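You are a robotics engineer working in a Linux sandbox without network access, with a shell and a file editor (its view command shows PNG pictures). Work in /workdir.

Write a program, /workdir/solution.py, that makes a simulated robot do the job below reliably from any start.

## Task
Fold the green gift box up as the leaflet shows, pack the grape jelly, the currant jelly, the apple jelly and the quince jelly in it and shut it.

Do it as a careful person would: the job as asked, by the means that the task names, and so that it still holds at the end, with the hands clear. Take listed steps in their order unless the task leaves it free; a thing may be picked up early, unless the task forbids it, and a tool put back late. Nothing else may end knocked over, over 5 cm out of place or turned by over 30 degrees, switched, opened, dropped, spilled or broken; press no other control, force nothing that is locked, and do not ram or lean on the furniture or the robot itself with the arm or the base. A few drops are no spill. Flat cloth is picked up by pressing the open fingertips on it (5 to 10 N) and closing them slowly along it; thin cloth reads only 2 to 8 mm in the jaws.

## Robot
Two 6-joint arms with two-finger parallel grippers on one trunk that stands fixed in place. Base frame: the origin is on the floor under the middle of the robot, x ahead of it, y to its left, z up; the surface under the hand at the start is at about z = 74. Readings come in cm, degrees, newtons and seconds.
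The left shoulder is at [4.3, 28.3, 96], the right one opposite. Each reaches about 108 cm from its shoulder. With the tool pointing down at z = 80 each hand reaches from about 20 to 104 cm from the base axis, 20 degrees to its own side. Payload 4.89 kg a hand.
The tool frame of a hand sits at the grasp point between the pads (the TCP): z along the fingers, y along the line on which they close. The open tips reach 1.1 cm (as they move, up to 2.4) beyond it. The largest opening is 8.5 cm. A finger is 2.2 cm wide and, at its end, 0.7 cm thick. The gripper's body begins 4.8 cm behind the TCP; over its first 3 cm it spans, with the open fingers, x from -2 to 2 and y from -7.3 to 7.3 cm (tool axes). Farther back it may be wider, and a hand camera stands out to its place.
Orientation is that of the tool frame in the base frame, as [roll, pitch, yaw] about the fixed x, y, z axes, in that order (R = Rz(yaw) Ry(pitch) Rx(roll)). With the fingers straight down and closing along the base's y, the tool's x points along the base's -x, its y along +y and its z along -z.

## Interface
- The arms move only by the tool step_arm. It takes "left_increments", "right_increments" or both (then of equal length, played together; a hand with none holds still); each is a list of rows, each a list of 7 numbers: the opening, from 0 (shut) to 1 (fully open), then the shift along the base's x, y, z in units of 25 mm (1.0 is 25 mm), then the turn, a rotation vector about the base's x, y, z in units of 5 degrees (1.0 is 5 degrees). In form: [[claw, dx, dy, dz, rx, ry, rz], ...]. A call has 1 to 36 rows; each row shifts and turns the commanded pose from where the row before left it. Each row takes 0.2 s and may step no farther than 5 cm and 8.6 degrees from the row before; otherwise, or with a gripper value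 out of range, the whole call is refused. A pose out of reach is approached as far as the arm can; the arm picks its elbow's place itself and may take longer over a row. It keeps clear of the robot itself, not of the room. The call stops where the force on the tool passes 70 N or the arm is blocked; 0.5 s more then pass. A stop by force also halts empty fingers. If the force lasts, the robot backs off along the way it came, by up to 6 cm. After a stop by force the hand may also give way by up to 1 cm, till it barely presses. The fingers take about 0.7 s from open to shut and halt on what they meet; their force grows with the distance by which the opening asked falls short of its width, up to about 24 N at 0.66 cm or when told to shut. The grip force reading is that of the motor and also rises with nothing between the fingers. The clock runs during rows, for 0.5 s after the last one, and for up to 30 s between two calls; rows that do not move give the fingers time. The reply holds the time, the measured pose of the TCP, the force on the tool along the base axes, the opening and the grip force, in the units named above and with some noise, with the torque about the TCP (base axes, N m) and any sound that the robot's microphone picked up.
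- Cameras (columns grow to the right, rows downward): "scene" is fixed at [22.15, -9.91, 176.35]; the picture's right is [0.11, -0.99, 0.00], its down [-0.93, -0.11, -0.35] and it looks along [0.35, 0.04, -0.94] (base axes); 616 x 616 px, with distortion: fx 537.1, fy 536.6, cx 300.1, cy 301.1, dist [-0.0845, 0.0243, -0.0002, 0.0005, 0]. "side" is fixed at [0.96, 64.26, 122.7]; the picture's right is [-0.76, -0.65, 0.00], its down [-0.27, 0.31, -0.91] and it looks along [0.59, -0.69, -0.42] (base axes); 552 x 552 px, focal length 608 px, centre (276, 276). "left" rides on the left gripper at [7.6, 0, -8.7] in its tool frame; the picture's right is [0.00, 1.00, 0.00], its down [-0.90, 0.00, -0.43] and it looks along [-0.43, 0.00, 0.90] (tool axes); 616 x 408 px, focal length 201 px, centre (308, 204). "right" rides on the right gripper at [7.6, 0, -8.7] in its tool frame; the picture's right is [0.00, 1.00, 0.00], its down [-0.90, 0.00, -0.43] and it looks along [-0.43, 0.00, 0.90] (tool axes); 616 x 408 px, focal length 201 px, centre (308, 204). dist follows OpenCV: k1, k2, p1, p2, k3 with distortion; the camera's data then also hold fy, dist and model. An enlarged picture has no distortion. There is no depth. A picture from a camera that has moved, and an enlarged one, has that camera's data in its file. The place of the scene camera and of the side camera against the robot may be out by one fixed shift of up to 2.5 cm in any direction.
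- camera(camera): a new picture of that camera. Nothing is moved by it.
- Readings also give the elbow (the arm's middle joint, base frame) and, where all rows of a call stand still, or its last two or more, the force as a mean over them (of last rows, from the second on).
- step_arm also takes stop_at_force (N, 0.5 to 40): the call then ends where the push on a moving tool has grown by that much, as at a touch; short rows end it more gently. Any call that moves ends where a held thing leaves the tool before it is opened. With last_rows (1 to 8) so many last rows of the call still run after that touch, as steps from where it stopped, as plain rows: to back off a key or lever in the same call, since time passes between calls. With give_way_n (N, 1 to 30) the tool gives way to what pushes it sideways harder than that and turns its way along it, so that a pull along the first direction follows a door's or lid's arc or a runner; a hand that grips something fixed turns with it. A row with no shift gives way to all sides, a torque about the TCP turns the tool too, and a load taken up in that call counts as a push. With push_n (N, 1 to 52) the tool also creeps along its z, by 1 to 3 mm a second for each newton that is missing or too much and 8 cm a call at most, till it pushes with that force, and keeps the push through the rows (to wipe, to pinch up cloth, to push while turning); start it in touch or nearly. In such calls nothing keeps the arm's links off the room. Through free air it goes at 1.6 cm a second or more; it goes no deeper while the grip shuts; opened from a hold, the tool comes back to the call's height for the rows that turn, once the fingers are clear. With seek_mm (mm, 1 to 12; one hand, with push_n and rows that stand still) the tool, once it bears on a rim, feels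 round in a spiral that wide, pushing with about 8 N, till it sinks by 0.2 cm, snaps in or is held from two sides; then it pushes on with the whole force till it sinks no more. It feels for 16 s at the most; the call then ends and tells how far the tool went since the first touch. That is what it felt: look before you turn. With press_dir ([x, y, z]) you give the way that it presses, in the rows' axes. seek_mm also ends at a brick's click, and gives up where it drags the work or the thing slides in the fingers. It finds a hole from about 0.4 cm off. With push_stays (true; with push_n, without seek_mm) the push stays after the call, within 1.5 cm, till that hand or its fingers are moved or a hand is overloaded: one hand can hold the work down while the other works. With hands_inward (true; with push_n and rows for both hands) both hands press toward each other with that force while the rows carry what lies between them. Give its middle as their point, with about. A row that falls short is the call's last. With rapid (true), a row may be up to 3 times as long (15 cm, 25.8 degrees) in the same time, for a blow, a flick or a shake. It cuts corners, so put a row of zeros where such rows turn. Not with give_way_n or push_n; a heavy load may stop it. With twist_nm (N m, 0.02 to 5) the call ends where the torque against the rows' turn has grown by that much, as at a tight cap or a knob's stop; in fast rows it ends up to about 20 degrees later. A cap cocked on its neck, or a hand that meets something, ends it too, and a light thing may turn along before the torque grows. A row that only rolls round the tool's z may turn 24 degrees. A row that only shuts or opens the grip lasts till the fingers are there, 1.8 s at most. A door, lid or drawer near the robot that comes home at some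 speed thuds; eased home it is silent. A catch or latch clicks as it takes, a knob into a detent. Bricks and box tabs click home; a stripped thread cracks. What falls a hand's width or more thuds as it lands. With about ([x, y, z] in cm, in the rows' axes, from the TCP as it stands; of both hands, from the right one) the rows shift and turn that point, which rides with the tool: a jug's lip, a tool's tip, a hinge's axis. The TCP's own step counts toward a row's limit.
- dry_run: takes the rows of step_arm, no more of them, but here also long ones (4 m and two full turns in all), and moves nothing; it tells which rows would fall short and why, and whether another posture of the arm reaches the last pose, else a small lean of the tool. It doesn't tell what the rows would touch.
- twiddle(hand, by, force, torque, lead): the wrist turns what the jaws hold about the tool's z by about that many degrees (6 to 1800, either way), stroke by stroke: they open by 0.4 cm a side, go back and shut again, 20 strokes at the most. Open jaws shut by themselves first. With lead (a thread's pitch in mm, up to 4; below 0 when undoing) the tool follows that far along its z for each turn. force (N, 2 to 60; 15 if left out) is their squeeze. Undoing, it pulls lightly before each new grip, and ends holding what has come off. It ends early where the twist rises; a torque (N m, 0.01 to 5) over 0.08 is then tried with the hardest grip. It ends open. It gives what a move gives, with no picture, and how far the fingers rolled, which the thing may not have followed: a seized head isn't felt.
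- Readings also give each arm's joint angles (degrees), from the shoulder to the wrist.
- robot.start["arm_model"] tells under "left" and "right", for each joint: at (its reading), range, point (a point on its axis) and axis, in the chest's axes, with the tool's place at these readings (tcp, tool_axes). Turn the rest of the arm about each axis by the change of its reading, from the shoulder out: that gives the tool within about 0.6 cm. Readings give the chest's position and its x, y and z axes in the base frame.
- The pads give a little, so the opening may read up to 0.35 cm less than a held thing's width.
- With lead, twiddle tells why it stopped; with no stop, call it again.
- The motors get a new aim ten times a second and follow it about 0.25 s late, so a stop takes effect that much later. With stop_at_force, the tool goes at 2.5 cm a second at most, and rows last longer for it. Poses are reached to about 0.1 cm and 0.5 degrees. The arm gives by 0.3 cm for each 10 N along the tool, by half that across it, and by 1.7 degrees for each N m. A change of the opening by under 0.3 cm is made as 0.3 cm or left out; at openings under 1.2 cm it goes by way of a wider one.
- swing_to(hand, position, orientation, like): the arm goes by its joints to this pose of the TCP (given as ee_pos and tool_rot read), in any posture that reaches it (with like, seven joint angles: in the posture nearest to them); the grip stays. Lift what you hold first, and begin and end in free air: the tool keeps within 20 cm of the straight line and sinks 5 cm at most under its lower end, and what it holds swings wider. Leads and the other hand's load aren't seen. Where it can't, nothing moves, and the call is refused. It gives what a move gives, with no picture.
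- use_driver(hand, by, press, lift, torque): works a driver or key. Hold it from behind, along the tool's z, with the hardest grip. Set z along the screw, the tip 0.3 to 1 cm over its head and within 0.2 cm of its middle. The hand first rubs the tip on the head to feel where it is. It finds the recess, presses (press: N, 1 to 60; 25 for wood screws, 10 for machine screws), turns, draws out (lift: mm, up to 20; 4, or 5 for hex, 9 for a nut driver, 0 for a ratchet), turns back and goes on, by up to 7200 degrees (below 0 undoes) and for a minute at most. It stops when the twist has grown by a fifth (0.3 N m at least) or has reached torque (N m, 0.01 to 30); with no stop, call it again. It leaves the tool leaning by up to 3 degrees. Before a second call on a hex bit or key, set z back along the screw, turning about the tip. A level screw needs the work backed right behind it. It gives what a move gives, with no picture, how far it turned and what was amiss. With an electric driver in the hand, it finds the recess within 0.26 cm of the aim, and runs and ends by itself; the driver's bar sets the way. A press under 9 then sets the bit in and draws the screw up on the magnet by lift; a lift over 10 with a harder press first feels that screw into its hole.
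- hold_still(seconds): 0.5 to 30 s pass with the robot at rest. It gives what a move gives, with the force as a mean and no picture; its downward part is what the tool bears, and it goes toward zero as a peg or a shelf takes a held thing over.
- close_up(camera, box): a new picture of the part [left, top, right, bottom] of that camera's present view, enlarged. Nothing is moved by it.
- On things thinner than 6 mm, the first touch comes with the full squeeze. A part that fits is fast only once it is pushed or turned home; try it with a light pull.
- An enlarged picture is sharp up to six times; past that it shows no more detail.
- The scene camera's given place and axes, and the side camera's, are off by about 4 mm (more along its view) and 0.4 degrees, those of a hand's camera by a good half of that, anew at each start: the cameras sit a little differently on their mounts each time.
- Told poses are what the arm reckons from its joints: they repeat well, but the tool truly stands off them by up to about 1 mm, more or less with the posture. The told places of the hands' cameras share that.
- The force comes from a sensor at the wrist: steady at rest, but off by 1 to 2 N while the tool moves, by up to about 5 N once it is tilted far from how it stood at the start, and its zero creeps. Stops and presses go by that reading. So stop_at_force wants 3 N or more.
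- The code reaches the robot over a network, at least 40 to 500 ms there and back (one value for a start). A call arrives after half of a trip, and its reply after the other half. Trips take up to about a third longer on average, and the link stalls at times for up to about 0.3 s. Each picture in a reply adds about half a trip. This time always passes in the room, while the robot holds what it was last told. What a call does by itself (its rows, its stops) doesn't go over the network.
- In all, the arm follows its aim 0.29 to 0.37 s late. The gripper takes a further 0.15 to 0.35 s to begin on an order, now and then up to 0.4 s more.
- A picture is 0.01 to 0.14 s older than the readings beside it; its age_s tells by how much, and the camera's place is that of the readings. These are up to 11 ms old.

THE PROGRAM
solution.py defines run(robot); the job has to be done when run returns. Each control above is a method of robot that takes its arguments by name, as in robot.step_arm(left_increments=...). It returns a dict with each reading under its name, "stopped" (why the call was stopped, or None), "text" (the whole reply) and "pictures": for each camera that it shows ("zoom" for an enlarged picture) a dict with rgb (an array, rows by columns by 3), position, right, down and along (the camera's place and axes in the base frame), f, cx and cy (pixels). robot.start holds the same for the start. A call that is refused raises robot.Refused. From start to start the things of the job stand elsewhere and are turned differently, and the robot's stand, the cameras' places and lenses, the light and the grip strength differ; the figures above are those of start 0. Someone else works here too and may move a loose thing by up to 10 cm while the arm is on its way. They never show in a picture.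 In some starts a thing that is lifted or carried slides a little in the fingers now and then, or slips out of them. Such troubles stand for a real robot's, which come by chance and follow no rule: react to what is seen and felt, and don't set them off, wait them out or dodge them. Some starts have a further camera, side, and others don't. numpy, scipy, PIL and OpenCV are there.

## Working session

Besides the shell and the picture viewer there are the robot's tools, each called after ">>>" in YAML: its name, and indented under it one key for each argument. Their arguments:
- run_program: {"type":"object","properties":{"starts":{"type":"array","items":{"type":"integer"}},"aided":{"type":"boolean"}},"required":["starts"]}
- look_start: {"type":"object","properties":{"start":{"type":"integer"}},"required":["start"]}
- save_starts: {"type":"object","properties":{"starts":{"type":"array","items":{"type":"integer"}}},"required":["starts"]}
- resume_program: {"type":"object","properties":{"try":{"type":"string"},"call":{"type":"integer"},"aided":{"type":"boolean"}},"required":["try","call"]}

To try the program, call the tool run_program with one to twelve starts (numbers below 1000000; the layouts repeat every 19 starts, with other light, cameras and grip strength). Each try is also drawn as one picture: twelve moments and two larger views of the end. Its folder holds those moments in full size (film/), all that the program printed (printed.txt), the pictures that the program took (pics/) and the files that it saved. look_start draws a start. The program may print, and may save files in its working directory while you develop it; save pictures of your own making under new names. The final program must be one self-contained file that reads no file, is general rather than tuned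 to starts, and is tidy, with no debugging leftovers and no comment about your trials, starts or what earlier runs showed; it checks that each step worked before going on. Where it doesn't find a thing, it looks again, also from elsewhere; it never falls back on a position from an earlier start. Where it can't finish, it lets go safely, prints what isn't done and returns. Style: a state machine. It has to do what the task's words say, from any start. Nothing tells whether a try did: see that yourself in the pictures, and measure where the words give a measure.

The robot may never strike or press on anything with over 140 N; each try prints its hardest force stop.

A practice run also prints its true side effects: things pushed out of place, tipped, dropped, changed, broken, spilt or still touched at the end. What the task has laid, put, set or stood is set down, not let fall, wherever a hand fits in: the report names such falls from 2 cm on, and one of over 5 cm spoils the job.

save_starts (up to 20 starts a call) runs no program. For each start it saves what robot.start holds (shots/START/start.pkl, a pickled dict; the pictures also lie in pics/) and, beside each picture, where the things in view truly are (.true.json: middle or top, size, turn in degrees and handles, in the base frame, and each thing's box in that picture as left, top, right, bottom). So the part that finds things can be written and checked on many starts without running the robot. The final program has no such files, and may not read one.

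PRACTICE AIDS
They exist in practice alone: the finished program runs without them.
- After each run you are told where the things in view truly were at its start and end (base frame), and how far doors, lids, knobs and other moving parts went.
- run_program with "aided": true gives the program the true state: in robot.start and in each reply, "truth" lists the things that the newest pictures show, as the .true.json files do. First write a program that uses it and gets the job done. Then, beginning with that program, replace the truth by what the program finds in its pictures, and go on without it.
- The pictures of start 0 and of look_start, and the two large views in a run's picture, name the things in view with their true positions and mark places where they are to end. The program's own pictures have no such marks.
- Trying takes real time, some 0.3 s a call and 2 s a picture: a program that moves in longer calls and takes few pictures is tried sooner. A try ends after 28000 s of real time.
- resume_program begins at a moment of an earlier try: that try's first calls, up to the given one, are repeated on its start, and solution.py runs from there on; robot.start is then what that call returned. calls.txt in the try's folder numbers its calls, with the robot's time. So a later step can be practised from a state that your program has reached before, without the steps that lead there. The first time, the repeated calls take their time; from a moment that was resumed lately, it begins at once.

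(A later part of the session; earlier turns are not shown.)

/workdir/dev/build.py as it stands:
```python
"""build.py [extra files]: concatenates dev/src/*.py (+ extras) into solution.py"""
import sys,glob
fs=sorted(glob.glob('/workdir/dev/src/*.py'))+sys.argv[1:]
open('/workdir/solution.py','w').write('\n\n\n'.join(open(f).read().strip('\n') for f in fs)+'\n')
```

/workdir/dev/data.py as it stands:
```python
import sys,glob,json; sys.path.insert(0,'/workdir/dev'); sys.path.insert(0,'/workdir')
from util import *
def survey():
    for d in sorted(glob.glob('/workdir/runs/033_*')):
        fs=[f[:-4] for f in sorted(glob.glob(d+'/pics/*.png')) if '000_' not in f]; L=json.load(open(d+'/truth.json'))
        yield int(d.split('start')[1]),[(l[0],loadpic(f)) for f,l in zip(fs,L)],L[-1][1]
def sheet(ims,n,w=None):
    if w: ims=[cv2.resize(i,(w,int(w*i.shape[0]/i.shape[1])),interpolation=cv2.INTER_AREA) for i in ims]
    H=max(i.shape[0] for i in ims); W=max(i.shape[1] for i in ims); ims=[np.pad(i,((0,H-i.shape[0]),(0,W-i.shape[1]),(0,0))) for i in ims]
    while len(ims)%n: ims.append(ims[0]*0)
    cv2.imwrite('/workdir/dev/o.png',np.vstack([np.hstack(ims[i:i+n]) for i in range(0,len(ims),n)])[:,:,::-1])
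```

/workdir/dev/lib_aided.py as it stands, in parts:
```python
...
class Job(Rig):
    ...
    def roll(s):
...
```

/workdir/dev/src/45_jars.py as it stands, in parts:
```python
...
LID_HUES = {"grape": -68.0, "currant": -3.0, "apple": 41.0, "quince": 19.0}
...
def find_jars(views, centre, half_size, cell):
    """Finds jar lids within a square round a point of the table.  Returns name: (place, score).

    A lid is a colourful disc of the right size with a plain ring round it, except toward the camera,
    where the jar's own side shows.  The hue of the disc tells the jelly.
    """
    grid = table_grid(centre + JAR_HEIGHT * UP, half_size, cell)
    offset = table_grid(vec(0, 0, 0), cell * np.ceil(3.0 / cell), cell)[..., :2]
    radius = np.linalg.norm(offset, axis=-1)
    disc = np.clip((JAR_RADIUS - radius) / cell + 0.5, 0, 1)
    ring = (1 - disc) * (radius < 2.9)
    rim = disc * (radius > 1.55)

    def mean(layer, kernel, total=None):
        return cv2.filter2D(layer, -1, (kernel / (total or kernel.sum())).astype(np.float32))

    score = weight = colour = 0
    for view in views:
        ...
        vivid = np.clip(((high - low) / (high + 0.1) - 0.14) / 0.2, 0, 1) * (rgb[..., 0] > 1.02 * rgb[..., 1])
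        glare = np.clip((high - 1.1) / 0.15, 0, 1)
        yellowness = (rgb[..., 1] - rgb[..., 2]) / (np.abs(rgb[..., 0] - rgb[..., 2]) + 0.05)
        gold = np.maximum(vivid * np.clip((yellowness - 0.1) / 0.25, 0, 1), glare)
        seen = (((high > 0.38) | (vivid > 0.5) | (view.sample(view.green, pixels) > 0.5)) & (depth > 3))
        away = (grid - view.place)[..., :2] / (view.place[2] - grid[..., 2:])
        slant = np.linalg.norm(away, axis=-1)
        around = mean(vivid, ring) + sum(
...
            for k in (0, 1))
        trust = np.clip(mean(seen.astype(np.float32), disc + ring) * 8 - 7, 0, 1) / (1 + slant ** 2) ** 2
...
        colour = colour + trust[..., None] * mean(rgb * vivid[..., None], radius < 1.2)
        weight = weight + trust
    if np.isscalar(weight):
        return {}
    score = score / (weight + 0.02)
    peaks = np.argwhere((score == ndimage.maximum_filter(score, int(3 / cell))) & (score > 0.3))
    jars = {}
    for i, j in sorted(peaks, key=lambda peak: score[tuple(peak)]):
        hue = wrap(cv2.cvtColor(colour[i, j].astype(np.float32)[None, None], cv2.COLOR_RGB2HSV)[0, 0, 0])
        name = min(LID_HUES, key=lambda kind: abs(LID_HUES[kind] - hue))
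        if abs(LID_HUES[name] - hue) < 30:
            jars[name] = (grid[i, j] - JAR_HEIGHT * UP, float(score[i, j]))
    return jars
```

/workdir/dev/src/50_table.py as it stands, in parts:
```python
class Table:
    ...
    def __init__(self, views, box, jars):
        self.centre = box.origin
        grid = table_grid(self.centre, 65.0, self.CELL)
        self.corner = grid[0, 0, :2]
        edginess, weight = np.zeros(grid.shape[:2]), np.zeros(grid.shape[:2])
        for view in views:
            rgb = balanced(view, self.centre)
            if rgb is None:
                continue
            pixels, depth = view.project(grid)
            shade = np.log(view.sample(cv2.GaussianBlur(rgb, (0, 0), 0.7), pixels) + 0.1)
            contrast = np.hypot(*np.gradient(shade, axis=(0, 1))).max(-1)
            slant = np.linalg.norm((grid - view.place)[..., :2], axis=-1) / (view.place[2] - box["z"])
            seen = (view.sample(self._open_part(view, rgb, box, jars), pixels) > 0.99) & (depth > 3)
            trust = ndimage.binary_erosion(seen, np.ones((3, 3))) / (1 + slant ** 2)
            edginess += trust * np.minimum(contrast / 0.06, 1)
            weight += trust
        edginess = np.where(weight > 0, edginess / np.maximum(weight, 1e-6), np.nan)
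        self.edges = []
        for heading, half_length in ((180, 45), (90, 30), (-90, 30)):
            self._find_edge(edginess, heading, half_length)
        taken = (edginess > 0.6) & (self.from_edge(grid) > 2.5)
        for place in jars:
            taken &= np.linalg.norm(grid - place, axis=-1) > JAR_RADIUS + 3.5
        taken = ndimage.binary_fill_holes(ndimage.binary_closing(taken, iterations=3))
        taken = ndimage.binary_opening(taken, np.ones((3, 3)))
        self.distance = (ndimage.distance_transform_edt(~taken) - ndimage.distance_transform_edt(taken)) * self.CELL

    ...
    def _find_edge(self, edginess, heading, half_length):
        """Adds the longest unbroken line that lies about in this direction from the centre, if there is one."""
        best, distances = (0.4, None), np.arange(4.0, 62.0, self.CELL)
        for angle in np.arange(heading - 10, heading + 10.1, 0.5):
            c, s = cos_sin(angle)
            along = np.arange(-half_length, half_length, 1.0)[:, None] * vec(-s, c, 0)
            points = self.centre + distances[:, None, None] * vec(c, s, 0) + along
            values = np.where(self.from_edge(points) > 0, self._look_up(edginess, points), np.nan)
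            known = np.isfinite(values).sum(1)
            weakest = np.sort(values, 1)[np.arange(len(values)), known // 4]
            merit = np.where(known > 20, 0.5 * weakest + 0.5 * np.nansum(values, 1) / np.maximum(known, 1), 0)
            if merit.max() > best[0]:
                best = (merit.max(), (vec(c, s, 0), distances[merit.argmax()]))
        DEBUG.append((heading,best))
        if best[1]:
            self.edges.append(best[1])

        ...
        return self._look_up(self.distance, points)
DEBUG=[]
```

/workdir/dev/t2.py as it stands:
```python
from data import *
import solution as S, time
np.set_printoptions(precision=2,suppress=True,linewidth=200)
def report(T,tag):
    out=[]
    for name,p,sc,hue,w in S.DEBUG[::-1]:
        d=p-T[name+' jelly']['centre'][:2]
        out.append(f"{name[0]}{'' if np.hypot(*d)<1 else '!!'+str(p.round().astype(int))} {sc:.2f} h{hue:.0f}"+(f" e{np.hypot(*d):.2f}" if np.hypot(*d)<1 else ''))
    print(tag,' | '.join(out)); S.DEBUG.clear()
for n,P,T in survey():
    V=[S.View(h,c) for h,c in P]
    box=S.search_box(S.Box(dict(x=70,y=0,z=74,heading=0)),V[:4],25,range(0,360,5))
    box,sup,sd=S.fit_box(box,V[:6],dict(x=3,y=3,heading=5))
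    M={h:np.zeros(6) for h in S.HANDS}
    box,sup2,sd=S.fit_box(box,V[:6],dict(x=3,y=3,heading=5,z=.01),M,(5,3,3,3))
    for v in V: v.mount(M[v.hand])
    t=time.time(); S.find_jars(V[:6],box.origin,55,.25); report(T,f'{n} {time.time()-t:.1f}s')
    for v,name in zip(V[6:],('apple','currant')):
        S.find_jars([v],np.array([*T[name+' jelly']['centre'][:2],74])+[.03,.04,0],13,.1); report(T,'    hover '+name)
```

View /workdir/dev/o.png

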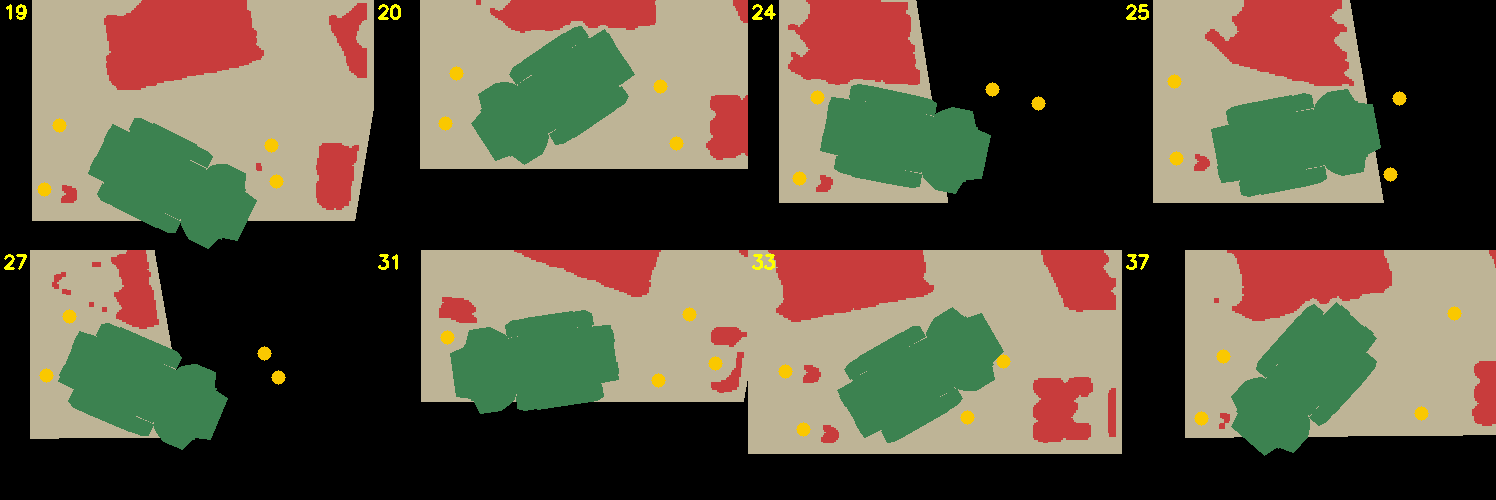

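```bash
cd /workdir; python - <<'E'
p='dev/src/45_jars.py'; s=open(p).read()
s=s.replace('''        score = score + trust * (np.sqrt(np.abs(mean(vivid, disc - rim) * mean(gold, rim))) - around)
''','''        uneven = np.hypot(*[mean(gold, rim * wave(2 * bearing), rim.sum()) for wave in (np.cos, np.sin)])
        lid = mean(vivid, disc - rim) * (mean(gold, rim) - 2 * uneven)
        score = score + trust * (np.sqrt(np.maximum(lid, 0)) - around)
''').replace('''    radius = np.linalg.norm(offset, axis=-1)
''','''    radius, bearing = np.linalg.norm(offset, axis=-1), np.arctan2(offset[..., 1], offset[..., 0])
''').replace('''            away[..., k] / np.maximum(slant, 0.2) * mean(vivid, ring * offset[..., k] / np.maximum(radius, 1), ring.sum())
            for k in (0, 1))''','''            away[..., k] / np.maximum(slant, 0.2) * mean(vivid, ring * wave(bearing), ring.sum())
            for k, wave in enumerate((np.cos, np.sin)))''').replace('''        if abs(LID_HUES''','''        DEBUG.append((name, grid[i, j, :2], score[i, j], hue, weight[i, j]))
        if abs(LID_HUES''')
open(p,'w').write(s)
p='dev/src/50_table.py'; s=open(p).read()
s=s.replace("edginess, weight = np.zeros(grid.shape[:2]), np.zeros(grid.shape[:2])","faint, sharp, weight = np.zeros((3, *grid.shape[:2]))")
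s=s.replace('''            edginess += trust * np.minimum(contrast / 0.06, 1)
''','''            faint += trust * np.minimum(contrast / 0.06, 1)
            sharp += trust * np.minimum(contrast / 0.15, 1)
''').replace('''        edginess = np.where(weight > 0, edginess / np.maximum(weight, 1e-6), np.nan)
''','''        weight[weight == 0] = np.nan
''').replace("self._find_edge(edginess,","self._find_edge(faint / weight,").replace("(edginess > 0.6)","(sharp / weight > 0.45)")
s=s.replace('''            merit = np.where(known > 20, 0.5 * weakest + 0.5 * np.nansum(values, 1) / np.maximum(known, 1), 0)
''','''            usual = np.nansum(values, 1) / np.maximum(known, 1)
            merit = np.where(known > 20, (weakest + usual) / 2 - np.roll(usual, 6), 0)
''').replace("best, distances = (0.4, None)","best, distances = (0.3, None)").replace("        DEBUG.append((heading,best))\n","        DEBUG2.append((heading,best))\n").replace("DEBUG=[]","DEBUG=[];DEBUG2=[]")
open(p,'w').write(s)
E
python dev/build.py; cd dev; sed -i 's/S.DEBUG/S.DEBUG2/g' t3.py; python t3.py | sed 's/np.float64//g'; sed -i 's/V=\[S.View(h,c) for h,c in P\]/V=[S.View(h,c) for h,c in P]; V0=[S.View(h,loadpic(f"\/workdir\/runs\/033_start{n}\/pics\/000_{h}")) for h in S.HANDS]/; s/for v in V: v.mount/for v in V+V0: v.mount/; s/find_jars(V\[:6\]/find_jars(V[:6]+V0/' t2.py; python t2.py | sed -E 's/\| a!!\[1[0-9][0-9][^|]*//g'
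```

```text
19 4 0.3 [(180, (0.65), ([-1.0, 0.0], (13.5))), (90, (0.72), ([0.01, 1.0], (37.0))), (-90, 0.3, None)]
20 4 0.3 [(180, (0.77), ([-1.0, 0.0], (25.0))), (90, (0.79), ([0.0, 1.0], (44.5))), (-90, 0.3, None)]
24 4 0.3 [(180, (0.61), ([-1.0, 0.0], (20.0))), (90, (0.61), ([0.0, 1.0], (32.0))), (-90, 0.3, None)]
25 4 0.3 [(180, (0.68), ([-1.0, 0.0], (17.5))), (90, (0.59), ([0.0, 1.0], (37.0))), (-90, 0.3, None)]
27 4 0.3 [(180, (0.52), ([-1.0, 0.0], (17.5))), (90, (0.7), ([0.0, 1.0], (28.5))), (-90, 0.3, None)]
31 4 0.3 [(180, (0.73), ([-1.0, 0.0], (13.0))), (90, (0.68), ([0.0, 1.0], (40.5))), (-90, 0.3, None)]
33 4 0.3 [(180, (0.69), ([-1.0, 0.0], (21.0))), (90, (0.83), ([0.0, 1.0], (47.5))), (-90, 0.3, None)]
37 4 0.3 [(180, (0.63), ([-1.0, 0.0], (21.5))), (90, (0.71), ([0.01, 1.0], (39.5))), (-90, 0.3, None)]
19 0.8s a 0.86 h40 e0.05 | q 0.85 h18 e0.26 | c 0.82 h-2 e0.18 | g 0.61 h-58 e0.21 | a!![ 54 -49] 0.52 h37 
    hover apple a 0.85 h40 e0.14
    hover currant c 0.85 h-2 e0.16 | q 0.78 h18 e0.21
20 0.8s a 0.85 h40 e0.07 | q 0.83 h18 e0.15 | c 0.81 h-2 e0.14 | g 0.54 h-58 e0.20 | a!![ 69 -54] 0.47 h37 
    hover apple a 0.88 h40 e0.14
    hover currant c 0.85 h-1 e0.14
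24 0.8s c 0.88 h0 e0.08 | a 0.87 h39 e0.13 | q 0.85 h20 e0.14 | g 0.64 h-64 e0.19 | c!![ 66 -48] 0.50 h3 | a!![ 59 -48] 0.43 h37
    hover apple a 0.90 h38 e0.23
    hover currant c 0.82 h-2 e0.14 | q 0.39 h25 e0.56
25 0.8s c 0.84 h-2 e0.24 | q 0.84 h19 e0.38 | a 0.82 h40 e0.10 | g 0.67 h-64 e0.12 | a!![ 59 -50] 0.54 h37 
    hover apple a 0.87 h40 e0.16
    hover currant c 0.82 h-2 e0.14
27 0.8s c 0.90 h-1 e0.11 | q 0.87 h19 e0.12 | a 0.84 h42 e0.15 | g 0.69 h-60 e0.05 
    hover apple a 0.86 h41 e0.14
    hover currant c 0.82 h-2 e0.21 | q 0.67 h19 e0.16
31 0.8s q 0.87 h19 e0.59 | c 0.82 h1 e0.02 | a 0.82 h41 e0.16 | a!![ 74 -54] 0.71 h35 | g 0.63 h-48 e0.08 | c!![ 79 -56] 0.58 h2 | c!![ 79 -61] 0.44 h6
    hover apple a 0.88 h41 e0.05 | g 0.79 h-70 e0.05
    hover currant c 0.85 h-2 e0.07
33 0.8s a 0.87 h41 e0.17 | c 0.84 h-2 e0.15 | q 0.83 h18 e0.15 | g 0.69 h-66 e0.17 
    hover apple a 0.87 h41 e0.05
    hover currant c 0.86 h-2 e0.14
37 0.8s c 0.86 h-0 e0.05 | a 0.80 h41 e0.05 | q 0.74 h19 e0.33 | g 0.64 h-59 e0.06 | a!![ 64 -59] 0.55 h37 | c!![ 70 -61] 0.34 h2 
    hover apple a 0.86 h41 e0.05
    hover currant c 0.84 h-2 e0.07
```

View /workdir/dev/o.png

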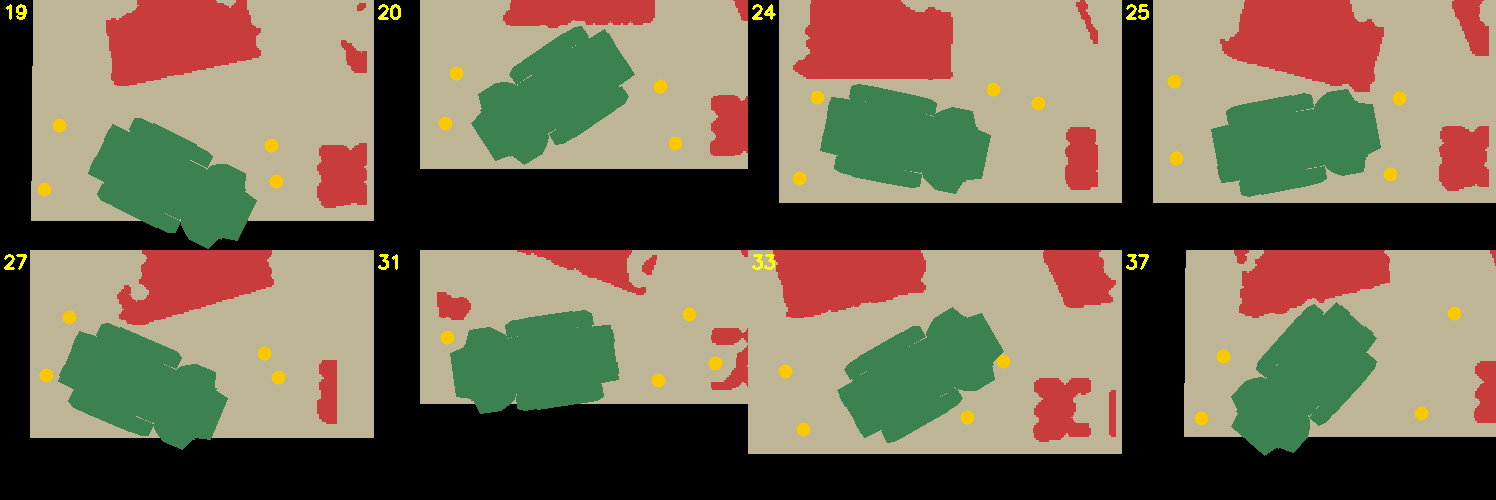

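```bash
cd /workdir && ls dev dev/src && wc -l dev/src/*.py dev/lib.py
```

```text
dev:
build.py
data.py
e1.py
e10.py
e11.py
e12.py
e13.py
e14.py
e15.py
e16.py
e17.py
e18.py
e19.py
e2.py
e20.py
e21.py
e22.py
e3.py
e4.py
e5.py
e6.py
e7.py
e8.py
e9.py
kin.py
last.sh
lib.py
lib_aided.py
mock.py
mosaic.py
o.png
sheet.py
src
t1.py
t2.py
t3.py
t4.py
tab.py
util.py
x1.py

dev/src:
10_head.py
20_arms.py
30_box.py
40_vision.py
45_jars.py
50_table.py
   41 dev/src/10_head.py
  113 dev/src/20_arms.py
   96 dev/src/30_box.py
  173 dev/src/40_vision.py
   67 dev/src/45_jars.py
   82 dev/src/50_table.py
  300 dev/lib.py
  872 total
```

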